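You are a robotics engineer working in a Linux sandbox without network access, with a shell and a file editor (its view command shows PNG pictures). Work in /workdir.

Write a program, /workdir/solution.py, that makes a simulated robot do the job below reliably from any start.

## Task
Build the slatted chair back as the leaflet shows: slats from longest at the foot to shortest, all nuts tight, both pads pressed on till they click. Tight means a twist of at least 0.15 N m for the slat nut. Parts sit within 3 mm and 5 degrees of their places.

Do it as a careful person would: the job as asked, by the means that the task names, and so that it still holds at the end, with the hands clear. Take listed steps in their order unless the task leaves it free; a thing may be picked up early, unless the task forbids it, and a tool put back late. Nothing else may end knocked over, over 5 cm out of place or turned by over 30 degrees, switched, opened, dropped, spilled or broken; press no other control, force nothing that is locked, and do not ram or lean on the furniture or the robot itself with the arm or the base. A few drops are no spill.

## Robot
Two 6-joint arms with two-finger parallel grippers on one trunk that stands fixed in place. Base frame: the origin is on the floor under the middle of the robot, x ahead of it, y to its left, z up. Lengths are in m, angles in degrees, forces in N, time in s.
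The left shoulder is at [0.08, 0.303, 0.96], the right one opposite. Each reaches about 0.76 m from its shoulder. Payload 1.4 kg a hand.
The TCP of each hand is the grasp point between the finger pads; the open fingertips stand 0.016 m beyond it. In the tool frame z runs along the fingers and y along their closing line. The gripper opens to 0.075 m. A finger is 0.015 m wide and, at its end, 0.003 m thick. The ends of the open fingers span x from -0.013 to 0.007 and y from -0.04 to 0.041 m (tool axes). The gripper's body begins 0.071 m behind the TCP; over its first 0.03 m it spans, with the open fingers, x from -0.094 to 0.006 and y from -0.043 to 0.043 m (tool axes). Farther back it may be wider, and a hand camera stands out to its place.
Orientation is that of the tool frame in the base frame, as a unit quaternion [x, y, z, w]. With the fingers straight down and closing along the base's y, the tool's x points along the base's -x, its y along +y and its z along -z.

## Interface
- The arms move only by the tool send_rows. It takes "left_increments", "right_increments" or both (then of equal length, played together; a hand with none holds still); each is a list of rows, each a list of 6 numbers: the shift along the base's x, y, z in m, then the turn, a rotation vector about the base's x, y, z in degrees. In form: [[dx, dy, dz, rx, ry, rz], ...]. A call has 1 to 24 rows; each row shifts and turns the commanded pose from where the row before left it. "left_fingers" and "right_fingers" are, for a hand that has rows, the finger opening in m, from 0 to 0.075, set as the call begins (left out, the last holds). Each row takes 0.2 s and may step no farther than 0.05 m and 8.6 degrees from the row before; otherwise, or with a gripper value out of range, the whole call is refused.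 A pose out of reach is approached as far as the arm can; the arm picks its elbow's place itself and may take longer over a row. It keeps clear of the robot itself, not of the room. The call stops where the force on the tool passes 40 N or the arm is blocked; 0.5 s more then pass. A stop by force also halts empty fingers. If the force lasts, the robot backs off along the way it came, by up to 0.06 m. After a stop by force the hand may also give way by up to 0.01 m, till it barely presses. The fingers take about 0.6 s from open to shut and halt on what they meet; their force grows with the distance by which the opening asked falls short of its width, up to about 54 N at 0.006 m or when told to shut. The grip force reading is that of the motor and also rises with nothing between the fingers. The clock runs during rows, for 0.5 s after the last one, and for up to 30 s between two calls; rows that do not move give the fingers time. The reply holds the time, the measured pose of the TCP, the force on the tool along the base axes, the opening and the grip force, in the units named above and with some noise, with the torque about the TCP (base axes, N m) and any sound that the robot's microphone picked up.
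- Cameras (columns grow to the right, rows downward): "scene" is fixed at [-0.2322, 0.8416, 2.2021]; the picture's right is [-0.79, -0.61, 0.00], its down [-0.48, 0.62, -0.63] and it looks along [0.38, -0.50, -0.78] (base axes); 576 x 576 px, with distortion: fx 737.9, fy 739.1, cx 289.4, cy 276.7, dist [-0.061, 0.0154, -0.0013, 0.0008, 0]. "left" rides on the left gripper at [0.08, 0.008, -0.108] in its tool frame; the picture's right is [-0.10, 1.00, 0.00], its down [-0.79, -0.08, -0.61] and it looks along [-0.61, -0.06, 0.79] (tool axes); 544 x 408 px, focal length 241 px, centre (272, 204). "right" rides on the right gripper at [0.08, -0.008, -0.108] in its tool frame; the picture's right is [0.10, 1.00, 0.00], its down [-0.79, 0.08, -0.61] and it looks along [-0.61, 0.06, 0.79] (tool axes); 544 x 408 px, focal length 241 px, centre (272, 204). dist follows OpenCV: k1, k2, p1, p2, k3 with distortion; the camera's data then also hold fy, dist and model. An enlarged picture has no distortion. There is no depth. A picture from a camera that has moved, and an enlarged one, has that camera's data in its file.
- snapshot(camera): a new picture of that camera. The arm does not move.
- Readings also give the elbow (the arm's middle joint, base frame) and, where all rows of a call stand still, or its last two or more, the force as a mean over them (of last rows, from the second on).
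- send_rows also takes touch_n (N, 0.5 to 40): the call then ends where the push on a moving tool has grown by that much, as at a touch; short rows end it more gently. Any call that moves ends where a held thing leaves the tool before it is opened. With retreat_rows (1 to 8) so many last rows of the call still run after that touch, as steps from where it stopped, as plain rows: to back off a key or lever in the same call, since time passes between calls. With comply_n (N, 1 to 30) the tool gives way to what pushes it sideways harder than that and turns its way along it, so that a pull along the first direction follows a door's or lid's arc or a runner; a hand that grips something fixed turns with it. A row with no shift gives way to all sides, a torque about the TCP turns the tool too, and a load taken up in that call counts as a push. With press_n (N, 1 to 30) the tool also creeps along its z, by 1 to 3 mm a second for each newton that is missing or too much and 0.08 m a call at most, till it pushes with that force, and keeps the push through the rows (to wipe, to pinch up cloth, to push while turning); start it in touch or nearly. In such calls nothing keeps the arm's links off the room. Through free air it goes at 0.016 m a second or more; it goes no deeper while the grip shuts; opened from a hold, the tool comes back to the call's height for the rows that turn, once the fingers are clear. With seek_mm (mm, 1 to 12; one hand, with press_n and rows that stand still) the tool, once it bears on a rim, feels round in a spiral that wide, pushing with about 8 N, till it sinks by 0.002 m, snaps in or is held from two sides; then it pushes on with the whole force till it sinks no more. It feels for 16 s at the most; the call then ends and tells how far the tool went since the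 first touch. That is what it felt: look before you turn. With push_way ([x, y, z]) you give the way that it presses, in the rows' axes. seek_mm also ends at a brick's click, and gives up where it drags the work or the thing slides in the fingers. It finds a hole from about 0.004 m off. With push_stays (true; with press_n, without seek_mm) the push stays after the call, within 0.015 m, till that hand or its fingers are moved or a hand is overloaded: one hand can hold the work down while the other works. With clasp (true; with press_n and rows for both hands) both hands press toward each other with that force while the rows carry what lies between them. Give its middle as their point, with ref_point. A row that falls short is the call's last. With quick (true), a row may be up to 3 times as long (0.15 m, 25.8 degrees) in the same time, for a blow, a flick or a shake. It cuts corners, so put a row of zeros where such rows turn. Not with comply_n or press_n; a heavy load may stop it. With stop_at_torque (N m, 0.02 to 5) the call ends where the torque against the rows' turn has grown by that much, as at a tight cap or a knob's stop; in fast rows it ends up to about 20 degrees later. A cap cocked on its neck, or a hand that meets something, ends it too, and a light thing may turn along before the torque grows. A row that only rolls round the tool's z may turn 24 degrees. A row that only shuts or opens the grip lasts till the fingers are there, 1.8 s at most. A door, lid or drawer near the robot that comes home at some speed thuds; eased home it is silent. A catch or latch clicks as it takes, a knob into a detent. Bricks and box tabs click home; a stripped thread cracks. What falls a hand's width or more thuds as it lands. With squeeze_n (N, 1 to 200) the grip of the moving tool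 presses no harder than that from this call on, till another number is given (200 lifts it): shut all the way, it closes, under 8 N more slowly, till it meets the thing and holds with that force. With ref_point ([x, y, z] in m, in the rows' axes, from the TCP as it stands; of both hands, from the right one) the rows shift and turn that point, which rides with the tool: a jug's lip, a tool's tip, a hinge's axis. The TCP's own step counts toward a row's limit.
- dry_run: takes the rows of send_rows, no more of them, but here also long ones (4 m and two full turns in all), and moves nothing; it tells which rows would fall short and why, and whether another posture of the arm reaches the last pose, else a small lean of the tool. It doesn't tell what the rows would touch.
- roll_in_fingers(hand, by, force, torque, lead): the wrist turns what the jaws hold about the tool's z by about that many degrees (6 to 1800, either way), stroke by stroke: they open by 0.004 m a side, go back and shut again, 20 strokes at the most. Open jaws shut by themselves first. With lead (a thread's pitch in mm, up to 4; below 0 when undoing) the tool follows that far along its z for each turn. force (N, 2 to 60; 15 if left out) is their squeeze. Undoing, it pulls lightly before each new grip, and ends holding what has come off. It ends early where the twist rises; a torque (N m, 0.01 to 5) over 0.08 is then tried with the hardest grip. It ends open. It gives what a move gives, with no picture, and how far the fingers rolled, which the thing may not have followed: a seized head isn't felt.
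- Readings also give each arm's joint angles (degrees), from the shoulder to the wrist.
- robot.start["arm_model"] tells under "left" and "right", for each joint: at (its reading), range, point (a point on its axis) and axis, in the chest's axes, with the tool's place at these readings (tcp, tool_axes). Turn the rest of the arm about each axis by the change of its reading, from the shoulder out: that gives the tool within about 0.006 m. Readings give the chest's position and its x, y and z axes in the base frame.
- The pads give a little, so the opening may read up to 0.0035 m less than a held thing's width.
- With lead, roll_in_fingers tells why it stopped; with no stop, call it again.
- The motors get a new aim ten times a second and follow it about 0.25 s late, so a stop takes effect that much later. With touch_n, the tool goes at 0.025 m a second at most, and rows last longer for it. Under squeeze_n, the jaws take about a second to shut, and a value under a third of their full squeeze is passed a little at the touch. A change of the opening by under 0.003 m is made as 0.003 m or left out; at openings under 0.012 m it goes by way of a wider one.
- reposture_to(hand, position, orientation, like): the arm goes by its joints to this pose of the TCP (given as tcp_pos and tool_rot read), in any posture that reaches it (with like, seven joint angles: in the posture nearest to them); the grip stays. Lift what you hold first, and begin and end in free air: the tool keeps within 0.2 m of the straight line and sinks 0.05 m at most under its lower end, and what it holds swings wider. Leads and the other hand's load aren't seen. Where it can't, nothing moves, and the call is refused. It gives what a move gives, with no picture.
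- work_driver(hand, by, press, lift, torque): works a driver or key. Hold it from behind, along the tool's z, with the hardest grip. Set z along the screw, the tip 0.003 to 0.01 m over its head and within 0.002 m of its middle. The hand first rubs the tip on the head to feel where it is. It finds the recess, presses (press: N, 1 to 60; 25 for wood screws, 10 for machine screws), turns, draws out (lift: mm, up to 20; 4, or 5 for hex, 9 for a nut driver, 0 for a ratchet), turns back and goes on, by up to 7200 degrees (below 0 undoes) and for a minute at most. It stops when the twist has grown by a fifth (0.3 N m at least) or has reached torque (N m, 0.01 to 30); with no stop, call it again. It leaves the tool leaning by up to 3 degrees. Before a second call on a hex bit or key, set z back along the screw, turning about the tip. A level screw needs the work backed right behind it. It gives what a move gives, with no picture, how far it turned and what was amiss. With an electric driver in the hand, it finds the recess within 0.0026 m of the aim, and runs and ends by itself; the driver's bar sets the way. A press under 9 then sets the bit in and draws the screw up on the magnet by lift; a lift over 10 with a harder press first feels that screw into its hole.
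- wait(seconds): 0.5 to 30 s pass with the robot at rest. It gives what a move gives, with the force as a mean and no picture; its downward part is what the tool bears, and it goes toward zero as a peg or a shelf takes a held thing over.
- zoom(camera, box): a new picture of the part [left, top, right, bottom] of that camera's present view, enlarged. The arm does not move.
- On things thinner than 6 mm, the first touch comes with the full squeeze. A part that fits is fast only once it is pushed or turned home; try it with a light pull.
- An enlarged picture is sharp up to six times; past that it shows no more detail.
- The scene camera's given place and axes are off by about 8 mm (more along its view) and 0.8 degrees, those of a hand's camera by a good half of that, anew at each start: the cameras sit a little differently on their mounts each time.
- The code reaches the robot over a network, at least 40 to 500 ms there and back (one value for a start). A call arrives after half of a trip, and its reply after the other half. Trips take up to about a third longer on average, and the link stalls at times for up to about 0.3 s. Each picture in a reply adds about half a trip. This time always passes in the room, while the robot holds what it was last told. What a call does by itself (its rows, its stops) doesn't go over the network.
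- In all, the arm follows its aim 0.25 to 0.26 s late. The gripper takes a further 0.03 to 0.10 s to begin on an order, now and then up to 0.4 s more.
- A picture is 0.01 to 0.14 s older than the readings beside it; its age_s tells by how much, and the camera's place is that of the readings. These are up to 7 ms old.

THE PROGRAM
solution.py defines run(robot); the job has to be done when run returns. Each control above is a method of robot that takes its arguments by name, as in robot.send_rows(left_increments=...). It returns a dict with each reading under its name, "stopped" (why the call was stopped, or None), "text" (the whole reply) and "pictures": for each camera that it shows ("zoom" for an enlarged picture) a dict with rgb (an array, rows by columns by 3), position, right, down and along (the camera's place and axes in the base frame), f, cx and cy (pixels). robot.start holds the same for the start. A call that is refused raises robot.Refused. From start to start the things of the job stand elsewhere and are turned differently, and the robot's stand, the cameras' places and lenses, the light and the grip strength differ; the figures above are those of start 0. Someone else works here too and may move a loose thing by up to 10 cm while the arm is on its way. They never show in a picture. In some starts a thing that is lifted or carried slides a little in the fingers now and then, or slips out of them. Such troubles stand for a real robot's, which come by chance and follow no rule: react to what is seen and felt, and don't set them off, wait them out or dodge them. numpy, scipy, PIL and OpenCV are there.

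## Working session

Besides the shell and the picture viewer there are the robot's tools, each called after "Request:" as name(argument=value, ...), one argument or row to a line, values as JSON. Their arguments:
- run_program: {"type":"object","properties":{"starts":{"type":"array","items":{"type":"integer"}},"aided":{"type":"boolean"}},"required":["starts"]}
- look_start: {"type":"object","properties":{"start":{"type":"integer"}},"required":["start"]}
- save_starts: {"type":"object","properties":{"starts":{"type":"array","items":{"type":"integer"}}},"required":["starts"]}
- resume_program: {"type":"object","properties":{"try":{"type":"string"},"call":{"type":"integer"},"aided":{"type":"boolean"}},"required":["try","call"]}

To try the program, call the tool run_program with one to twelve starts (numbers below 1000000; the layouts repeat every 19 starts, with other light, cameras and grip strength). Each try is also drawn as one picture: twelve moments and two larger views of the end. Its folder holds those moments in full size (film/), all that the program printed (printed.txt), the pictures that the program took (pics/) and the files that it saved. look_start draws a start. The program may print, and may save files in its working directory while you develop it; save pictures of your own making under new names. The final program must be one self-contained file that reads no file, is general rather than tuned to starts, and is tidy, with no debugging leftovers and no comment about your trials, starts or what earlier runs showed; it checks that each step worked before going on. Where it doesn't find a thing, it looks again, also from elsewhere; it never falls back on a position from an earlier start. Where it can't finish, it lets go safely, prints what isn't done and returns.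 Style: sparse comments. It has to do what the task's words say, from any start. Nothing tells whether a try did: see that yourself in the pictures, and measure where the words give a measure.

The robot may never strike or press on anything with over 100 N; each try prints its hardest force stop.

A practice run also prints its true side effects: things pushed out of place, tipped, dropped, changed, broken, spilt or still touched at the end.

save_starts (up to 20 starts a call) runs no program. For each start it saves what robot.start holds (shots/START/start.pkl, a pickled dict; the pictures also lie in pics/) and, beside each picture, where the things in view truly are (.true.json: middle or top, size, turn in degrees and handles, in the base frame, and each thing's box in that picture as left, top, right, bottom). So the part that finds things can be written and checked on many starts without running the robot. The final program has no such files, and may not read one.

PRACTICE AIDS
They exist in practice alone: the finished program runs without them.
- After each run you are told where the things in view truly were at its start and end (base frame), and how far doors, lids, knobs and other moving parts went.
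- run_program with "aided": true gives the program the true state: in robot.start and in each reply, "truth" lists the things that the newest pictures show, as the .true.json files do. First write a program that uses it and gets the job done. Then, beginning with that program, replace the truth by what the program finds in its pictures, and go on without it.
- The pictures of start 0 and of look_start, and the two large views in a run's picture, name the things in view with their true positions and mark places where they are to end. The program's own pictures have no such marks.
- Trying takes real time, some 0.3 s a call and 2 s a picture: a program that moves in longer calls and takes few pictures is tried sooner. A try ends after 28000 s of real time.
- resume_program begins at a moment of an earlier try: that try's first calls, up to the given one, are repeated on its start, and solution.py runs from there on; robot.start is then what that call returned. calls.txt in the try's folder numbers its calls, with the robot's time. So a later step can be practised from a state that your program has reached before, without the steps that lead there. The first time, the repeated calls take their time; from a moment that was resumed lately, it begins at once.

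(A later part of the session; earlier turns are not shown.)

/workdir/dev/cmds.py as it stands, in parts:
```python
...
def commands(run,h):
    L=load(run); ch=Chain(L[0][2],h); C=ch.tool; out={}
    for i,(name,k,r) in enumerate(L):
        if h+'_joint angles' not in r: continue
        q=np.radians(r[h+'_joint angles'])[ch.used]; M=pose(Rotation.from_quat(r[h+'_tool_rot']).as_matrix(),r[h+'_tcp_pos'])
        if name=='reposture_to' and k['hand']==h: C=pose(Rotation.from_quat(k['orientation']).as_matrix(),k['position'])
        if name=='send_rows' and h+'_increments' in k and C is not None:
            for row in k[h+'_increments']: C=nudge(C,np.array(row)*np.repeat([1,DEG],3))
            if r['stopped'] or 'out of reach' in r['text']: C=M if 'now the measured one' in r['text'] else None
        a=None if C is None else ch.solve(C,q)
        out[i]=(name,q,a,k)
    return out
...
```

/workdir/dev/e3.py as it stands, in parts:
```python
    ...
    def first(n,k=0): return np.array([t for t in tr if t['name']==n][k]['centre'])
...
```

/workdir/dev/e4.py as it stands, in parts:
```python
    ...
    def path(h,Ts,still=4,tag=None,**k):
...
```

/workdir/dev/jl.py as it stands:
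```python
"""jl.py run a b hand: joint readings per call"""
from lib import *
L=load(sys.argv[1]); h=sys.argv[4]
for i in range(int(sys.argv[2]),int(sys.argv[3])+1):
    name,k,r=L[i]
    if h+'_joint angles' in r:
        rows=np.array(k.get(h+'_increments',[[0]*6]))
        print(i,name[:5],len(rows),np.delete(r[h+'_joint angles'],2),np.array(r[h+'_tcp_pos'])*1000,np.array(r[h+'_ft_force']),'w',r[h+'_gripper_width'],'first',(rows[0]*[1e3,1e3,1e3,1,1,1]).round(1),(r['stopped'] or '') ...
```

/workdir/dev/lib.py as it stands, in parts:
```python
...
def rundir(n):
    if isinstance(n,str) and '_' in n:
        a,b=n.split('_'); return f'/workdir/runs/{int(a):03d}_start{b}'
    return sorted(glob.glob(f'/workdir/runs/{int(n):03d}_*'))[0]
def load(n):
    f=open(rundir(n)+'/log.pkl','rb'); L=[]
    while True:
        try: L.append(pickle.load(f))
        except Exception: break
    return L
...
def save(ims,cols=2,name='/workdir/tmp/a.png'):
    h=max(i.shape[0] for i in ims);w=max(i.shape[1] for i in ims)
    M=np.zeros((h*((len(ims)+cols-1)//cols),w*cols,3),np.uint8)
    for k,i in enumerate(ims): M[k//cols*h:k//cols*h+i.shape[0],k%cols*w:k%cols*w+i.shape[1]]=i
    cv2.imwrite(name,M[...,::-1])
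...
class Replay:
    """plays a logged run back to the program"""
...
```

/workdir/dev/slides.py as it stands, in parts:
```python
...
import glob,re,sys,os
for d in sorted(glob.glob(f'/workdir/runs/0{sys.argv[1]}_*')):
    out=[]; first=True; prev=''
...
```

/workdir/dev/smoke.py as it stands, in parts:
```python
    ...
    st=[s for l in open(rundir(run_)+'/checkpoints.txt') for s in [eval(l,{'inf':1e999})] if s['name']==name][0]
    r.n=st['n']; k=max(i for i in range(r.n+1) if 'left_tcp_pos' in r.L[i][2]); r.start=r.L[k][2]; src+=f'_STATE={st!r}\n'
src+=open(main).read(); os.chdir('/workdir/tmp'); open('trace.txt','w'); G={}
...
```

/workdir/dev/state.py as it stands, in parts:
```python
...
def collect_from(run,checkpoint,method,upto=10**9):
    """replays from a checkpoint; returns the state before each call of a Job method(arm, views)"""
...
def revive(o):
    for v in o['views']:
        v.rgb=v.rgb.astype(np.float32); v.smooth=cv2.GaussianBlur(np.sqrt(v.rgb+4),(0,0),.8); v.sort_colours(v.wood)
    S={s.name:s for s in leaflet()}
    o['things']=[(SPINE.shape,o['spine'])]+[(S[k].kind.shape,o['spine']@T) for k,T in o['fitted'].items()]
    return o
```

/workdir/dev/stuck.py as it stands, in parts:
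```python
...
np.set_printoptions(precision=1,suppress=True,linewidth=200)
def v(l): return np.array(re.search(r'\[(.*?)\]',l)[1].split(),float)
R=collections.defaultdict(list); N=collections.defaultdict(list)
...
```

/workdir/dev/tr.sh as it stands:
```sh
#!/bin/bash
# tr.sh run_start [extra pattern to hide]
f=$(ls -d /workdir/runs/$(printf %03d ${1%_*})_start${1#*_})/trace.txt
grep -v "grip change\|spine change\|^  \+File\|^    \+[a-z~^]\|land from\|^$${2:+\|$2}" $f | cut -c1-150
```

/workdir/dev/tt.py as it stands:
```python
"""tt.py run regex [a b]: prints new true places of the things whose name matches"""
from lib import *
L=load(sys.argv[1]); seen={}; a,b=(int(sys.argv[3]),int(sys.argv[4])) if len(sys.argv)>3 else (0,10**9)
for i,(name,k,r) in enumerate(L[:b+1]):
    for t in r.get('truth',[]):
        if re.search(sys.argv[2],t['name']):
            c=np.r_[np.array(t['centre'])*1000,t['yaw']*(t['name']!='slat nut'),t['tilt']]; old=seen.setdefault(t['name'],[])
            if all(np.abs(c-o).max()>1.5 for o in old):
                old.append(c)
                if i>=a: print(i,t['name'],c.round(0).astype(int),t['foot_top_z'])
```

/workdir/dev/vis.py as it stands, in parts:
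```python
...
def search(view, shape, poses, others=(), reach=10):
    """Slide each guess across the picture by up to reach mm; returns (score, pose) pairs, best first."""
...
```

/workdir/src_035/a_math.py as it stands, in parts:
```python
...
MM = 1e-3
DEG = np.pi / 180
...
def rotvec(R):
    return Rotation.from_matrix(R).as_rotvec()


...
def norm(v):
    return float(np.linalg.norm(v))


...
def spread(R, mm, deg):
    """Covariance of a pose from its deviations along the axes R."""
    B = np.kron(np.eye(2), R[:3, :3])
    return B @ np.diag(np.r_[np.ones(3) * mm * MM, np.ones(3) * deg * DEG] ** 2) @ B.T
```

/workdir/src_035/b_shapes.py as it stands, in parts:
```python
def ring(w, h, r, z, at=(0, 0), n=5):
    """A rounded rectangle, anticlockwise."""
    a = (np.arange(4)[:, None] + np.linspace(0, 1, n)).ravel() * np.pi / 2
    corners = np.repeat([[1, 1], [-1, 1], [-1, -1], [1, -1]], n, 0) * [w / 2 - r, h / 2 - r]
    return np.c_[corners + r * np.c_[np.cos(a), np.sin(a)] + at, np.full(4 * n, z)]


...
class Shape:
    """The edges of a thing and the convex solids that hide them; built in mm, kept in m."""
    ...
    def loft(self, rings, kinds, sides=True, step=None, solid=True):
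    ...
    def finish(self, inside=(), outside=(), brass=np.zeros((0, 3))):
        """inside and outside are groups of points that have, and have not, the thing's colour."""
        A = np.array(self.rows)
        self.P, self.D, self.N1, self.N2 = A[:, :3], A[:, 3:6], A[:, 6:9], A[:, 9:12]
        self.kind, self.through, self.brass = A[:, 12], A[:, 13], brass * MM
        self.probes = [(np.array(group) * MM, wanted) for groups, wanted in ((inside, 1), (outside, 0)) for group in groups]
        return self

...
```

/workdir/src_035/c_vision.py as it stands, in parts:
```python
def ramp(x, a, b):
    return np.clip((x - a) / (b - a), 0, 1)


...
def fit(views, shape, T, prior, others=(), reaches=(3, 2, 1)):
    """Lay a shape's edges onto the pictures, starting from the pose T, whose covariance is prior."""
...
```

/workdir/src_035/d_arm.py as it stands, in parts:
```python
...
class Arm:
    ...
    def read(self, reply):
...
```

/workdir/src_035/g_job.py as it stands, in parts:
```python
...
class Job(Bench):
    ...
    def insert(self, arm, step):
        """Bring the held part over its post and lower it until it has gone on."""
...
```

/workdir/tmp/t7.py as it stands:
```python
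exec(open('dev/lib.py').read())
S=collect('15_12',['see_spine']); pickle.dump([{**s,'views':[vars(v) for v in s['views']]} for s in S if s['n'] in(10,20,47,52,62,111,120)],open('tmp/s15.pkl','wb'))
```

```bash
cd /workdir && python3 - <<'E'
import sys; sys.path.insert(0,'dev')
from lib import *
for run,i in (('35_2',783),('35_16',1519),('35_2',1824),('35_24',30)):
    L=load(run); n,k,r=L[i]; h='left' if 'left_increments' in k else 'right'
    print(run,[x[:420] for x in r['text'].split('\n') if 'reach' in x]); print(np.array(k[h+'_increments'])[:3]*[1e3,1e3,1e3,1,1,1],{a:b for a,b in k.items() if 'incr' not in a})
    print(L[i-1][2].get(h+'_joint angles'),L[i-2][2].get(h+'_joint angles'),r[h+'_joint angles'])
m=L[0][2]['arm_model']['left']; print(m['range'])
E
dev/tr.sh 35_1 | awk '$1>=1555 && $1<=1640'; python3 dev/tt.py 35_1 pad 1555 1640 | cut -c1-80
```

```text
35_2 ["left hand out of reach, approached as far as the arm can: row 1 (row 1: the arm can't take that pose from this posture; short by 0.0 m and 4.0 degrees)"]
[[ 0.    0.    0.    0.    0.    0.  ]
 [ 0.    0.    0.    0.    0.    0.  ]
 [ 7.31 -2.51 13.11 -1.03 -1.28  5.85]] {'quick': True, 'left_fingers': 0.038}
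[31.4, 30.5, 0.0, 110.5, 41.3, 89.8, -30.2] [29.2, 30.9, 0.0, 109.6, 41.2, 89.4, -13.6] [31.4, 30.4, 0.0, 110.6, 41.4, 89.8, -31.7]
35_16 ["left hand out of reach, approached as far as the arm can: row 1 (row 1: the arm can't take that pose from this posture; short by 0.0 m and 3.0 degrees)"]
[[ 0.    0.    0.    0.    0.    0.  ]
 [ 0.    0.    0.    0.    0.    0.  ]
 [ 3.14 -7.02 22.77 -2.4  -1.17  3.52]] {'quick': True, 'left_fingers': 0.038}
[55.5, 65.1, 0.0, 46.4, 66.9, 90.6, 16.0] [55.0, 64.5, 0.0, 47.5, 66.4, 90.6, 21.5] [55.4, 65.0, 0.0, 46.3, 66.9, 90.6, 15.8]
35_2 ["right hand out of reach, approached as far as the arm can: row 1 (row 1: the arm can't take that pose from this posture; short by 0.013 m and 1.0 degrees)"]
[[ 11.66   7.23  18.36   1.65  -1.88   0.31]
 [ -1.32  -1.8  -15.58  -0.06   0.32  -0.1 ]
 [ -2.96  -2.25 -15.64  -0.06   0.32  -0.1 ]] {'right_fingers': 0.068}
None None [15.9, 74.8, 0.0, 19.7, 74.7, 93.3, -102.0]
35_24 ["left hand out of reach, approached as far as the arm can: row 10 (row 10: the arm would meet the robot's body; short by 0.012 m and 2.0 degrees)"]
[[-3.32  8.43 -4.04  1.22  0.9   0.42]
 [-2.85 34.91  1.54  1.83  1.12  3.64]
 [-6.32 33.71  0.43  1.76  1.22  3.62]] {}
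None None [4.6, -14.2, 0.0, 142.9, 41.2, 98.7, 22.1]
[[-148.0, 173.0], [-88.0, 118.0], [0.0, 0.0], [2.0, 175.0], [-88.0, 88.0], [2.0, 178.0], [-118.0, 118.0]]
1555 2173.4 ===== pad 2
1558 2181.3 look right [ 308.73 -331.2 ] from [ 211.3  -361.77 1017.12] yaw -0.9 slope 12.8
1559 2181.3 recognise pad 0.84 n 190 [ 433.13 -399.84  763.24] yaw -90.8 slope 0.4 moved [ -8.87   0.16   9.86  -0.37   0.46 179.21]
1559 2181.3 plan [ 433.13 -399.84  763.24] yaw -90.8 slope 0.4 cost 1.5 ('right', 'tool yaw -91 tilt 0 lean 0')
1562 2187.7 recognise pad 0.85 n 182 [ 440.41 -398.65  762.05] yaw -90.6 slope 0.3 moved [ 7.28  1.18 -1.19  0.05  0.11  0.17]
1562 2187.7 plan [ 440.41 -398.65  762.05] yaw -90.6 slope 0.3 cost 1.4 ('right', 'tool yaw -91 tilt -8 lean 0')
1564 2192.0 pushed: miss [ 2.7  -0.77  5.22 -0.55 -0.48  0.08] force [-0.02 -0.08  0.93]
1565 2193.8 landed    [ 1.99 -0.27  4.43 -0.45 -0.3   0.1 ] pulses 0 [-1.85  0.61  0.61]
1567 2196.8 grasp right miss [ 0.63  0.12  1.04 -0.29  0.15  0.11] width 50.7
1570 2198.9 insert right
1573 2204.9 sight: part at [-2.79 -0.51 36.44  1.1  -2.14]
1576 2210.8 pushed: miss [ 0.77  1.3   4.44  0.52 -0.56 -0.17] force [-0.19 -0.15  0.69]
1578 2210.8 sight: part at [ 2.36  0.63  8.9   0.23 -0.98]
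1583 2217.6 landed    [ 1.02  1.75  3.99  0.5  -0.47 -0.44] pulses 4 [-0.51 -0.33  1.75]
1584 2220.0 pushed: miss [-0.46  2.74 10.92  1.11 -0.01 -0.38] force [1.79 0.62 6.4 ]
1586 2220.0 sight: part at [-0.09  2.    5.17  1.23  1.79]
1586 2220.0 TROUBLE in insert : the pad does not go on
1586 2220.0 recover
1588 2222.8 ===== pad 2
1590 2222.8 insert right
1593 2225.3 sight: part at [ 2.9   1.02 33.51  0.36 -1.03]
1596 2230.7 pushed: miss [ 0.9   1.48  2.23  0.26 -0.43 -0.01] force [0.29 0.05 0.66]
1598 2230.7 sight: part at [ 1.19  1.51  7.85 -0.02 -0.83]
1601 2235.6 landed    [ 0.71  1.87  3.82  0.02 -0.5  -0.15] pulses 2 [-0.07  0.41  1.97]
1602 2238.0 pushed: miss [-0.45  2.68 10.31  0.8   0.43 -0.51] force [1.65 0.64 6.96]
1604 2238.0 sight: part at [-0.91  2.3   5.17  0.9   2.3 ]
1604 2238.0 TROUBLE in insert : the pad does not go on
1604 2238.0 recover
1606 2240.9 ===== pad 2
1608 2240.9 insert right
1611 2243.3 sight: part at [-0.43 -4.48 30.04 -0.87 -0.75]
1614 2248.8 pushed: miss [ 0.5   1.3   2.31  0.25 -0.29 -0.02] force [ 0.29 -0.07  0.58]
1616 2248.8 sight: part at [ 0.15  2.01  7.94 -0.01 -0.7 ]
1622 2256.5 landed    [ 0.47  1.22  3.71 -0.34 -0.84  0.01] pulses 5 [-0.68 -0.68  1.49]
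1623 2258.7 pushed: miss [-1.4   2.33  9.37  1.01  0.7  -0.71] force [3.9  1.77 8.27]
1625 2258.7 sight: part at [-0.55  1.37  4.16  1.08  2.51]
1627 2262.8 pushed: miss [-0.55 -0.9   1.44 -0.03  0.49 -0.24] force [1.7  1.83 4.02]
1629 2262.8 sight: part at [-1.6   0.89  3.85  0.1  -0.28]
1640 2275.1 landed    [-2.    1.15  4.41  0.24 -0.05 -0.72] pulses 10 [-0.47 -1.88  3.01]
1568 lumbar pad [ 468 -397  841    1    0] [0.826, 0.856]
1571 lumbar pad [246  88 845  92   3] [0.829, 0.861]
1574 lumbar pad [249  85 832  89   1] [0.817, 0.848]
1575 lumbar pad [250  87 821  89   1] [0.806, 0.836]
1576 lumbar pad [252  90 817  89   1] [0.802, 0.832]
1579 lumbar pad [251  93 817  89   1] [0.802, 0.832]
1583 lumbar pad [250  91 812  89   0] [0.797, 0.826]
1584 lumbar pad [395  86 805 -89   2] [0.789, 0.821]
1584 lumbar pad [250  91 810  89   1] [0.796, 0.825]
1588 lumbar pad [252  94 843  89   1] [0.828, 0.858]
1591 lumbar pad [252  90 842  89   2] [0.826, 0.858]
1594 lumbar pad [251  91 833  89   1] [0.818, 0.848]
1595 lumbar pad [250  90 826  89   1] [0.811, 0.841]
1596 lumbar pad [250  91 816  89   1] [0.801, 0.832]
1606 lumbar pad [250  93 839  88   1] [0.824, 0.854]
1609 lumbar pad [249  85 839  89   2] [0.823, 0.855]
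1612 lumbar pad [249  90 831  89   1] [0.816, 0.846]
1617 lumbar pad [251  93 815  89   1] [0.8, 0.831]
1627 lumbar pad [247  89 810  89   1] [0.794, 0.825]
1630 lumbar pad [395  88 805 -89   2] [0.789, 0.821]
```

```bash
cd /workdir && awk '$1>=1567 && $1<=1700' runs/035_start1/trace.txt | grep -v "land from" | cut -c1-130 | head -64; python3 dev/tt.py 35_1 'pad|extra' 1640 1800 | cut -c1-80 | tail -8
```

```text
1567 2196.8 grasp right miss [ 0.63  0.12  1.04 -0.29  0.15  0.11] width 50.7
1570 2198.9 grip change [-0.94  0.1   1.18 -0.32  0.7  -0.31] score 0.84
1570 2198.9 insert right
1573 2204.9 grip change [-0.85 -0.16  2.93  0.24 -2.44 -0.56] score 0.85
1573 2204.9 spine change [-2.09 -3.01  0.28 -0.34  0.08 -0.66] score 0.79 n 115
1573 2204.9 sight: part at [-2.79 -0.51 36.44  1.1  -2.14]
1576 2210.8 pushed: miss [ 0.77  1.3   4.44  0.52 -0.56 -0.17] force [-0.19 -0.15  0.69]
1578 2210.8 grip change [-0.14 -0.01  0.1   0.06 -0.36  0.04] score 0.85
1578 2210.8 spine change [-0.33  1.39 -0.85  0.18  0.19  0.38] score 0.83 n 113
1578 2210.8 sight: part at [ 2.36  0.63  8.9   0.23 -0.98]
1583 2217.6 landed    [ 1.02  1.75  3.99  0.5  -0.47 -0.44] pulses 4 [-0.51 -0.33  1.75]
1584 2220.0 pushed: miss [-0.46  2.74 10.92  1.11 -0.01 -0.38] force [1.79 0.62 6.4 ]
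1586 2220.0 grip change [-0.08 -0.03  0.06  0.09  0.02  0.05] score 0.83
1586 2220.0 spine change [-0.36  1.64 -0.22  0.03 -0.22  0.13] score 0.79 n 110
1586 2220.0 sight: part at [-0.09  2.    5.17  1.23  1.79]
1586 2220.0 TROUBLE in insert : the pad does not go on
1586 2220.0 recover
1588 2222.8 ===== pad 2
1590 2222.8 grip change [ 0.08  0.03 -0.03 -0.06  0.07 -0.03] score 0.85
1590 2222.8 insert right
1593 2225.3 grip change [ 0.   -0.01  0.    0.06  0.03 -0.01] score 0.84
1593 2225.3 spine change [-0.66 -1.14  2.57 -0.29  0.09 -0.2 ] score 0.79 n 127
1593 2225.3 sight: part at [ 2.9   1.02 33.51  0.36 -1.03]
1596 2230.7 pushed: miss [ 0.9   1.48  2.23  0.26 -0.43 -0.01] force [0.29 0.05 0.66]
1598 2230.7 grip change [ 0.01 -0.   -0.01 -0.02 -0.03  0.01] score 0.84
1598 2230.7 spine change [ 0.64  0.31 -2.45  0.35  0.15  0.33] score 0.84 n 115
1598 2230.7 sight: part at [ 1.19  1.51  7.85 -0.02 -0.83]
1601 2235.6 landed    [ 0.71  1.87  3.82  0.02 -0.5  -0.15] pulses 2 [-0.07  0.41  1.97]
1602 2238.0 pushed: miss [-0.45  2.68 10.31  0.8   0.43 -0.51] force [1.65 0.64 6.96]
1604 2238.0 grip change [-0.09 -0.03  0.06  0.16 -0.   -0.01] score 0.82
1604 2238.0 spine change [-0.22  0.86 -0.14 -0.13 -0.25 -0.01] score 0.81 n 105
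1604 2238.0 sight: part at [-0.91  2.3   5.17  0.9   2.3 ]
1604 2238.0 TROUBLE in insert : the pad does not go on
1604 2238.0 recover
1606 2240.9 ===== pad 2
1608 2240.9 grip change [ 0.09  0.03 -0.06 -0.24 -0.04  0.04] score 0.85
1608 2240.9 insert right
1611 2243.3 grip change [-0.03  0.01  0.05  0.1  -0.15 -0.09] score 0.85
1611 2243.3 spine change [-1.03 -1.5   3.54 -0.09  0.41 -0.3 ] score 0.79 n 129
1611 2243.3 sight: part at [-0.43 -4.48 30.04 -0.87 -0.75]
1614 2248.8 pushed: miss [ 0.5   1.3   2.31  0.25 -0.29 -0.02] force [ 0.29 -0.07  0.58]
1616 2248.8 grip change [-0.02 -0.02  0.01  0.02  0.1   0.08] score 0.84
1616 2248.8 spine change [ 2.14  0.13 -3.44  0.16 -0.25  0.21] score 0.82 n 111
1616 2248.8 sight: part at [ 0.15  2.01  7.94 -0.01 -0.7 ]
1622 2256.5 landed    [ 0.47  1.22  3.71 -0.34 -0.84  0.01] pulses 5 [-0.68 -0.68  1.49]
1623 2258.7 pushed: miss [-1.4   2.33  9.37  1.01  0.7  -0.71] force [3.9  1.77 8.27]
1625 2258.7 grip change [-0.18 -0.    0.11 -0.06 -0.17  0.08] score 0.82
1625 2258.7 spine change [-1.27  1.86  0.09 -0.01 -0.26  0.23] score 0.80 n 107
1625 2258.7 sight: part at [-0.55  1.37  4.16  1.08  2.51]
1627 2262.8 pushed: miss [-0.55 -0.9   1.44 -0.03  0.49 -0.24] force [1.7  1.83 4.02]
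1629 2262.8 grip change [-0.53 -0.01  0.37  0.14 -0.92  0.07] score 0.81
1629 2262.8 spine change [-0.68 -1.66  2.37 -0.4   0.23 -0.59] score 0.79 n 128
1629 2262.8 sight: part at [-1.6   0.89  3.85  0.1  -0.28]
1640 2275.1 landed    [-2.    1.15  4.41  0.24 -0.05 -0.72] pulses 10 [-0.47 -1.88  3.01]
1641 2277.5 pushed: miss [-1.57  1.13 12.13  0.43 -0.2  -0.24] force [-0.28 -0.85  5.08]
1643 2277.5 grip change [-0.34  0.04  0.21  0.08 -0.6  -0.07] score 0.82
1643 2277.5 spine change [ 1.59  0.21 -2.29  0.19 -0.12  0.11] score 0.80 n 95
1643 2277.5 sight: part at [-1.68  1.23  3.84  0.06 -0.94]
1645 2281.6 pushed: miss [-0.77  1.71  3.16  0.36 -0.36  0.25] force [-1.32 -1.33  0.68]
1647 2281.6 grip change [ 0.95 -0.02 -0.65 -0.25  1.48 -0.02] score 0.81
1647 2281.6 spine change [-0.75 -0.56  1.09 -0.07  0.13 -0.12] score 0.81 n 102
1647 2281.6 sight: part at [-0.89  1.53  4.41  0.66 -0.27]
1653 2288.8 landed    [ 0.15  0.57  1.87  0.43 -0.33  0.78] pulses 5 [-0.34 -0.53  1.68]
1654 2291.1 pushed: miss [-1.37  0.74 10.4   0.5   0.11  0.16] force [ 0.08 -1.29  4.02]
1686 lumbar pad [250  87 814  89   2] [0.798, 0.83]
1693 lumbar pad [248  91 811  89   1] [0.796, 0.827]
1709 lumbar pad [248  90 816  89   1] [0.8, 0.831]
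1720 lumbar pad [246  90 802  89   0] [0.788, 0.817]
1723 lumbar pad [247  89 804  89   0] [0.789, 0.818]
1738 lumbar pad [246  89 802  89   2] [0.786, 0.817]
1739 lumbar pad [246  89 800  89   2] [0.784, 0.816]
1741 lumbar pad [395  88 807 -88   3] [0.79, 0.823]
```

```bash
cd /workdir && python3 dev/rp.py 35_1 1577,1578,1585,1586 1 2 2>&1 | tail -1
```

```text
log ends
```

View /workdir/tmp/a.png

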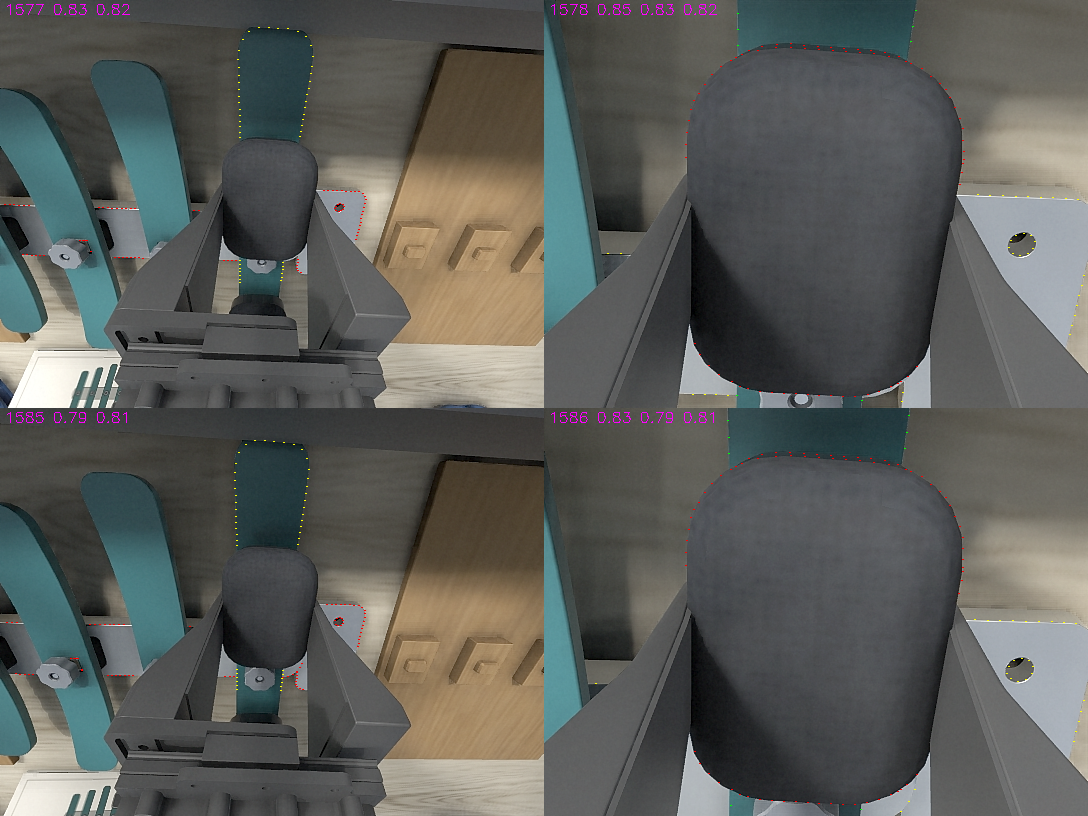

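```bash
cd /workdir && cat > dev/hts.py <<'E'
"""seen minus true place of the held pad at each sight near the key"""
from lib import *
for d in sorted(glob.glob(f'/workdir/runs/0{sys.argv[1]}_*')):
    run=os.path.basename(d).replace('start',''); L=load(run); step=''; R={}
    for l in open(d+'/trace.txt'):
        if '=====' in l: step=l.split('===== ')[1].strip()
        if 'insert' in l: hand=l.split()[3]
        if 'sight:' in l and step.startswith('pad'):
            i=int(l.split()[0]); v=np.array(re.search(r'\[(.*?)\]',l)[1].split(),float)
            r=next(L[j][2] for j in range(i,0,-1) if 'left_tcp_pos' in L[j][2]); T=L[i-1][2].get('truth',[])
            pads=[t for t in T if 'pad' in t['name'] and norm(np.array(t['centre'])-r[hand+'_tcp_pos'])<.06]; sl=[t for t in T if 'extra' in t['name']]
            if pads and sl and -3<v[2]<12 and abs(v[0])<10 and r[hand+'_ft_force'][2]<2.5:
                c=np.array(pads[0]['centre'])*1000; s=np.array(sl[0]['centre'])*1000; a=np.radians(sl[0]['yaw']+90); way=np.sign(c[0]-s[0])
                key=np.r_[s[:2]+75*way*np.array([np.cos(a),np.sin(a)]),796+14.5]
                R0=Rotation.from_quat(r[hand+'_tool_rot']).as_matrix()
                R.setdefault((step,hand,int(np.sign(R0[0,0])),int(np.degrees(np.arcsin(R0[2,0])))//4*4,round(pads[0]['size'][2]*1000)//9),[]).append(v[:3]-(c-key))
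    for k,v in R.items(): print(run,k[:4],len(v),np.mean(v,0).round(1),np.std(v,0).round(1))
print([t['size'] for t in L[0][2]['truth'] if 'pad' in t['name']])
E
python3 dev/hts.py 35
```

```text
035_1 ('pad 1', 'right', -1, -16) 3 [-2.3  0.1  0.9] [0.2 0.3 0.3]
035_1 ('pad 2', 'right', -1, 8) 7 [-2.7 -0.1  2.6] [0.8 0.2 0.8]
035_14 ('pad 1', 'left', -1, 0) 1 [-1.6 -0.2  2.1] [0. 0. 0.]
035_14 ('pad 1', 'left', -1, 4) 7 [-3.2 -0.1  1.6] [0.6 0.6 0.2]
035_14 ('pad 2', 'right', -1, -20) 1 [-3.   0.9  0.6] [0. 0. 0.]
035_16 ('pad 1', 'left', -1, -4) 1 [-1.3  0.6  1.1] [0. 0. 0.]
035_16 ('pad 1', 'left', -1, 0) 5 [-3.5  0.6  2.7] [0.7 0.4 0.6]
035_16 ('pad 1', 'left', -1, 4) 2 [-4.   1.2  3.4] [0.2 0.1 0. ]
035_16 ('pad 2', 'right', -1, -12) 1 [-1.8 -0.5  0.7] [0. 0. 0.]
035_2 ('pad 1', 'left', -1, 0) 5 [-3.2  0.4  2.3] [0.5 0.4 0.5]
035_2 ('pad 1', 'left', -1, 4) 2 [-4.2  0.   1.9] [0.3 0.2 0.1]
035_2 ('pad 2', 'right', -1, -4) 1 [-2.4 -0.8  1.9] [0. 0. 0.]
035_24 ('pad 1', 'left', -1, 0) 4 [-2.3  0.3  1.4] [0.6 0.1 0.3]
035_24 ('pad 2', 'right', -1, -8) 19 [-1.8 -0.   1.2] [0.6 0.5 0.9]
035_37 ('pad 1', 'right', -1, -20) 3 [-2.5  0.7  0.7] [0.3 0.5 0.2]
035_37 ('pad 2', 'right', -1, 8) 5 [-1.4 -0.3  3.3] [0.5 0.4 0.9]
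035_8 ('pad 1', 'right', -1, -20) 3 [-3.3 -0.6  1. ] [0.4 0.2 0.7]
035_8 ('pad 1', 'right', -1, -24) 1 [-2.1 -0.2  1.5] [0. 0. 0.]
035_8 ('pad 2', 'right', -1, 0) 2 [-1.9  0.1  2.7] [0.1 0.4 1. ]
[[0.052, 0.074, 0.029], [0.052, 0.074, 0.029]]
```

```bash
cd /workdir && python3 dev/jl.py 35_0 412 420 right | cut -c1-170; python3 dev/jl.py 35_0 436 442 right | cut -c1-170; python3 - <<'E'
import glob,re,numpy as np
np.set_printoptions(precision=1,suppress=True,linewidth=200)
for d in sorted(glob.glob('/workdir/runs/035_*')):
    L=open(d+'/trace.txt').read().split('\n'); out=[];first=[]
    for i,l in enumerate(L):
        if ' grasp ' in l and 'miss' in l:
            out.append(float(re.search(r'\[(.*?)\]',l)[1].split()[2]))
            p=[x for x in L[i-3:i] if 'pushed' in x]; first.append(float(re.search(r'\[(.*?)\]',p[-1])[1].split()[2]) if p else np.nan)
    print(d[-8:],' '.join(f'{a:.0f}>{b:.0f}' for a,b in zip(first,out)))
E
cat dev/t7.py | head -30
```

```text
412 send_ 16 [-23.7  60.5  48.6  68.3  91.1 -68.6] [ 496.  -540.   826.8] [-4.2  1.7  0.5] w 0.041 first [ 2.3 -5.4 -0.9 -1.7 -0.  -0.2] 
415 send_ 5 [-23.7  62.5  51.6  63.8  91.2 -69. ] [ 495.2 -540.4  797. ] [ 0.7 -0.4  0. ] w 0.041 first [-0.7  0.9 -2.4  0.1 -0.2 -0.1] 
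416 send_ 7 [-23.8  63.9  52.9  60.7  91.2 -69.1] [ 497.3 -541.6  779.1] [-0.1 -0.4  1. ] w 0.041 first [ 1.9 -0.9  2.7  0.  -0.2 -0.2] 
417 send_ 6 [-23.8  64.2  52.2  61.   91.2 -69. ] [ 498.4 -542.   780.2] [ 0.6 -0.2  1.2] w 0.041 first [ 4.2 -0.4  7.8  0.5 -0.7 -0.6] 
418 send_ 3 [-23.8  64.9  52.3  61.   91.1 -69.1] [ 496.  -541.2  773.7] [-0.6 -0.6  0.7] w 0.041 first [-2.7  1.2 -7.1  0.3  0.8 -0. ] 
419 send_ 2 [-23.8  65.7  52.1  61.1  91.2 -69. ] [ 494.4 -540.   768.1] [ 0.  -0.6  1.6] w 0.0251 first [0. 0. 0. 0. 0. 0.] 
420 send_ 8 [-23.7  62.7  45.6  71.2  91.2 -69. ] [ 492.8 -539.   821.6] [-1.1 -0.5 -0.8] w 0.0251 first [ 7.8 -3.1 19.2 -0.7 -1.9 -0.1] 
436 send_ 5 [-12.3  56.3  64.   57.2  92.1 -12.2] [ 495.3 -410.8  793.2] [-0.5  0.3  1.2] w 0.0412 first [-1.3 -0.6 -3.6  0.2 -0.   0.1] 
437 send_ 6 [-12.3  58.   65.3  53.7  92.2 -12.2] [ 497.4 -411.6  774.1] [ 0.3 -0.1  1.6] w 0.0412 first [-0.  -0.1 -7.5  0.1 -0.  -0. ] 
438 send_ 2 [-12.2  57.9  65.1  54.5  92.7 -12.2] [ 495.4 -411.9  776.1] [-2.3  0.7  1.2] w 0.0412 first [-2.7 -2.8 14.3 -1.7  1.2  0.8] 
439 send_ 6 [-12.2  58.   65.   54.5  92.8 -12.2] [ 495.6 -411.8  775.4] [-1.8  1.5  0.9] w 0.0412 first [-4.9  0.3 -4.7 -0.2  1.5  0.1] 
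440 send_ 3 [-12.2  59.   65.1  54.6  92.7 -12.2] [ 492.  -411.3  767.5] [-2.7  1.9  0.4] w 0.0412 first [-2.1  0.4 -4.6  0.1  0.6  0. ] 
441 send_ 2 [-12.2  59.1  64.9  54.6  92.7 -12.2] [ 492.5 -411.4  767.5] [ 0.7 -0.5  2.2] w 0.0251 first [0. 0. 0. 0. 0. 0.] 
442 send_ 7 [-12.2  54.7  60.4  63.4  92.7 -12.2] [ 492.3 -411.3  822. ] [-0.1 -0.1  0.2] w 0.0251 first [ 8.1 -1.9 17.  -0.5 -2.  -0. ] 
5_start0 2>2 1>0 1>-0 1>1 3>0 1>1 -1>0 1>0 1>1 4>1 6>-5 3>-3 2>-0
5_start1 -1>-1 1>1 0>-1 1>-1 -1>-1 -0>-1 2>1 -0>-0 5>-1 2>1 1>1 1>0 2>1 5>1
_start12 1>0 1>0 3>-1 1>1 0>0 2>0 0>-0 -0>-1 1>1 6>1 2>2 2>2 -2>1 -0>2
_start14 3>2 0>0 -2>-1 0>-0 3>1 2>1 1>0 2>1 1>-1 3>2 1>1 2>1 1>0 3>-2 2>-2 2>-2 3>1
_start16 3>-6 0>0 1>0 3>0 4>-1 2>1 2>2 -0>0 3>-1 3>1 3>-2 0>-2 2>-3 1>1 2>1 3>0 -3>-1
5_start2 4>1 -0>-0 3>1 2>2 -0>-0 1>-0 2>2 4>-5 3>2 3>2 -2>-0 2>2 3>1 1>1 4>-1 -0>-1 1>1 4>2
_start24 2>2 0>0 1>1 2>1 0>-0 0>0 3>2 3>0 1>1 -0>-0 3>-2 1>-0 1>-1 1>-2 -0>-2 -2>-0
5_start3 1>-0 1>1 3>-0 0>0 2>1 0>0 -0>0 1>1 1>0
_start37 2>1 -1>-0 -0>-2 2>1 3>1 1>1 3>1 3>-0 1>1 3>-2 4>1 3>-0 5>-0 3>-3 6>0
5_start6 -1>-4 -0>0 2>-1 1>1 1>1 -1>-1 1>1 3>1 2>2 2>1 2>-3 -0>-0 2>-1 3>-1
5_start7 2>1 -0>-1 1>-0 -0>-1 2>1 2>2 2>2 2>2 1>1 -0>-0 2>-0 2>2 3>-3 1>-1
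5_start8 4>-0 1>1 1>1 2>1 2>1 1>1 3>-1 2>2 3>-1 6>-5 5>-3 9>2 -6>-2 8>-3 3>-1
from state import *
O=[revive(o) for f in 'ab' for o in pickle.load(open(f'/workdir/tmp/pads{f}.pkl','rb'))]
O+=[revive(o) for o in collect_from('34_18','pad 1','see_grip')]
class A:
    held=PAD; name='x'
    def tool(s): return s.T
class J(Bench):
    def __init__(s): pass
    def things(s): return s.th
f0=fit; best=[]
def fit(*a,**k):
    f=f0(*a,**k); best.append(f.score); return f
import lib; lib.fit=fit; last=None
for o in O:
    a=A(); a.T=o['tool']; j=J(); j.th=o['things']; key=(o['run'],round(o['grip'][0,3],3)); best.clear()
    a.grip=o['grip'] if last is None or o['n']-ln>25 or o['run']!=lr else last
    try: j.see_grip(a,o['views'])
    except Trouble as t: print(t)
    d=gap(a.grip,last)/UN if last is not None else 0
    if np.abs(d).max()>1 or max(best)<.78: print(o['run'],o['n'],'%.2f'%max(best),len(best),(gap(a.grip,turn(y=180)@turn(z=round(heading(inv(turn(y=180))@a.grip)/180)*180))/UN).round(1))
    last,ln,lr=a.grip,o['n'],o['run']
```

```bash
cd /workdir && cat > dev/t8.py <<'E'
"""collects the pad sights of run 35 with their errors against the truth"""
from state import *
out=[]
for s in (1,14,16,2,24,37,8):
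    run=f'35_{s}'; L=load(run); step=''; E={}
    for l in open(rundir(run)+'/trace.txt'):
        if '=====' in l: step=l.split('===== ')[1].strip()
        if ' insert ' in l and 'TROUBLE' not in l: hand=l.split()[3]
        if 'sight:' in l and step.startswith('pad'):
            i=int(l.split()[0]); v=np.array(re.search(r'\[(.*?)\]',l)[1].split(),float)
            r=next(L[j][2] for j in range(i,0,-1) if 'left_tcp_pos' in L[j][2]); T=L[i-1][2].get('truth',[])
            pads=[t for t in T if 'pad' in t['name'] and norm(np.array(t['centre'])-r[hand+'_tcp_pos'])<.06]; sl=[t for t in T if 'extra' in t['name']]
            if pads and sl and -3<v[2]<12 and abs(v[0])<10 and r[hand+'_ft_force'][2]<2.5:
                c=np.array(pads[0]['centre'])*1000; q=np.array(sl[0]['centre'])*1000; a=np.radians(sl[0]['yaw']+90); way=np.sign(c[0]-q[0])
                E[i]=v[:3]-(c-np.r_[q[:2]+75*way*np.array([np.cos(a),np.sin(a)]),796+14.5]),step
    n={}
    for o in collect_from(run,'pad 1','see_grip'):
        if o['n'] in E and n.setdefault(E[o['n']][1],0)<3:
            n[E[o['n']][1]]+=1; o['err']=E[o['n']][0]; o['views']=o['views'][-1:]; out.append(o)
    print(run,n,flush=True)
out+=[o for o in collect_from('35_7','pad 1','see_grip',1609)]
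pickle.dump(out,open('/workdir/tmp/pads35.pkl','wb'))
E
cd dev && time python3 t8.py 2>&1 | grep -v Trying | tail
```

```text
35_1 {'pad 1': 3, 'pad 2': 3}
35_14 {'pad 1': 3}
35_16 {'pad 1': 3}
35_2 {'pad 1': 3}
35_24 {'pad 1': 3, 'pad 2': 3}
35_37 {'pad 1': 3, 'pad 2': 3}
35_8 {'pad 1': 3, 'pad 2': 2}
real	2m30.:00s
user	2m37.444s
sys	0m0.979s
```

```bash
cd /workdir && cat > dev/t9.py <<'E'
from state import *
O=[revive(o) for o in pickle.load(open('/workdir/tmp/pads35.pkl','rb')) if 'err' in o]
def pad(L=73.6,W=52.5,r=17.3,mid=18.5,top=29,inset=10.3,base=(69,49,15),low=12.5):
    s = Shape(2.5)
    s.loft([ring(base[0] - 2 * i, base[1] - 2 * i, base[2] - i, z) for i, z in ((1, 0), (0, 1), (0, low))],[s.OUTLINE, s.OUTLINE, s.NONE])
    dome = [(inset * (1 - np.cos(a)), mid + (top-mid) * np.sin(a)) for a in np.radians([0, 25, 50, 70, 90])]
    s.loft([ring(L - 2 * i, W - 2 * i, r - .95 * i, z) for i, z in [(.5, low), (0, 15.2)] + dome],[s.FAINT] + [s.OUTLINE] * 6)
    return s.finish()
def test(name,sh,show=False):
    E=[];S=[];T=[]
    for o in O:
        prior=spread(o['tool'],np.array([4,.8,4]),np.array([2,1.5,1.5])); g=o['tool']@o['after']
        f=fit(o['views'],sh,g,prior,o['things'],(4,2.5,1.5,1)); f=fit(o['views'],sh,f.T,prior,o['things'],(2.5,1.5,1))
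        E.append(o['err']+(f.T-g)[:3,3]/MM); S.append(f.score); T.append(rotvec(f.T[:3,:3]@g[:3,:3].T)[1]/DEG)
        if show: print(o['run'],o['n'],E[-1].round(1),round(f.score,2),round(T[-1],1))
    print(name,'err',np.mean(E,0),'sd',np.std(E,0),'score %.3f'%np.mean(S),'dtilt %.1f'%np.mean(T))
test('now',pad())
test('x1.03',pad(75.8,54.1,17.8,base=(71,50.5,15.5)))
test('L',pad(75.8))
test('W',pad(W=54))
test('inset8',pad(inset=8))
test('mid21',pad(mid=21))
test('mid21 inset8',pad(mid=21,inset=8))
test('base',pad(base=(71,50.5,15.5)))
test('r15',pad(r=15.5))
test('top31',pad(top=31,mid=20.5))
E
cd dev && time python3 t9.py 2>&1 | tail -12
```

```text
now err [-2.31  0.18  1.76] sd [0.74 0.48 0.96] score 0.843 dtilt -0.0
x1.03 err [ 0.13  0.07 -1.1 ] sd [0.84 0.44 0.68] score 0.826 dtilt -0.2
L err [-1.51  0.09  0.11] sd [1.4  0.45 1.43] score 0.762 dtilt -1.0
W err [-0.65  0.11 -0.15] sd [0.88 0.48 0.76] score 0.758 dtilt -1.9
inset8 err [-2.22  0.17  1.06] sd [0.74 0.48 0.89] score 0.839 dtilt 0.5
mid21 err [-1.89  0.17  0.72] sd [0.8  0.44 0.78] score 0.815 dtilt -0.3
mid21 inset8 err [-1.83  0.13  0.18] sd [0.81 0.49 0.78] score 0.824 dtilt 0.2
base err [-0.33  0.11  0.27] sd [1.01 0.41 1.02] score 0.763 dtilt -2.0
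r15 err [-1.7   0.16  0.84] sd [0.9  0.48 0.79] score 0.769 dtilt -0.2
top31 err [-1.93  0.16 -0.26] sd [0.79 0.48 0.86] score 0.835 dtilt 0.9
real	0m14.395s
user	0m14.130s
sys	0m0.203s
```

```bash
cd /workdir/dev && sed -i '/^test(/d' t9.py && cat >> t9.py <<'E'
test('a',pad(75.4,53.8,17.7,base=(70.7,50.2,15.4)))
test('b',pad(75.4,53.8,17.7,base=(70.7,50.2,15.4),inset=11,top=29.5))
test('c',pad(75.4,53.8,17.7,base=(71,50.5,15.5),inset=10.5,top=29))
test('d',pad(75.6,53.8,17.7,base=(71,50,15.5),inset=11,top=29))
test('e',pad(75.4,53.8,18,base=(70.7,50.2,16),inset=10.5))
test('f',pad(75.4,53.8,17.7,base=(71.2,50.2,15.4),inset=10.5,mid=18))
E
python3 t9.py
```

```text
a err [-0.32  0.09 -0.57] sd [0.78 0.44 0.7 ] score 0.835 dtilt -0.1
b err [-0.35  0.09 -0.67] sd [0.78 0.44 0.7 ] score 0.839 dtilt 0.1
c err [-0.08  0.08 -0.71] sd [0.81 0.44 0.69] score 0.841 dtilt -0.4
d err [-0.3   0.09 -0.46] sd [0.77 0.44 0.68] score 0.839 dtilt -0.1
e err [-0.6   0.11 -0.26] sd [0.8  0.44 0.75] score 0.833 dtilt -0.2
f err [-0.15  0.09 -0.53] sd [0.78 0.44 0.69] score 0.843 dtilt -0.4
```

```bash
cd /workdir && cat > dev/t10.py <<'E'
"""edge strength on the boards"""
from lib import *
ims=[]
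for run,c in (('35_7',628),('35_7',1235),('35_3',442),('35_7',1612),('35_1',1577),('35_0',369)):
    r=Replay(run); rgb=cv2.imread(r.files[min(k for k in r.files if k>=c)])[...,::-1].astype(np.float32)
    logs=np.log(cv2.GaussianBlur(rgb,(0,0),.7)+4)[...,1]
    g=cv2.morphologyEx(logs,cv2.MORPH_GRADIENT,np.ones((5,5)))
    ims+=[(255*(rgb/255)**.75).astype(np.uint8)[:300],np.dstack([ramp(g,.08,.16)*255]*3).astype(np.uint8)[:300]]
save([cv2.resize(i,None,fx=.66,fy=.66,interpolation=cv2.INTER_AREA) for i in ims],4)
E
cd dev && python3 t10.py
```

```text
(no output)
```

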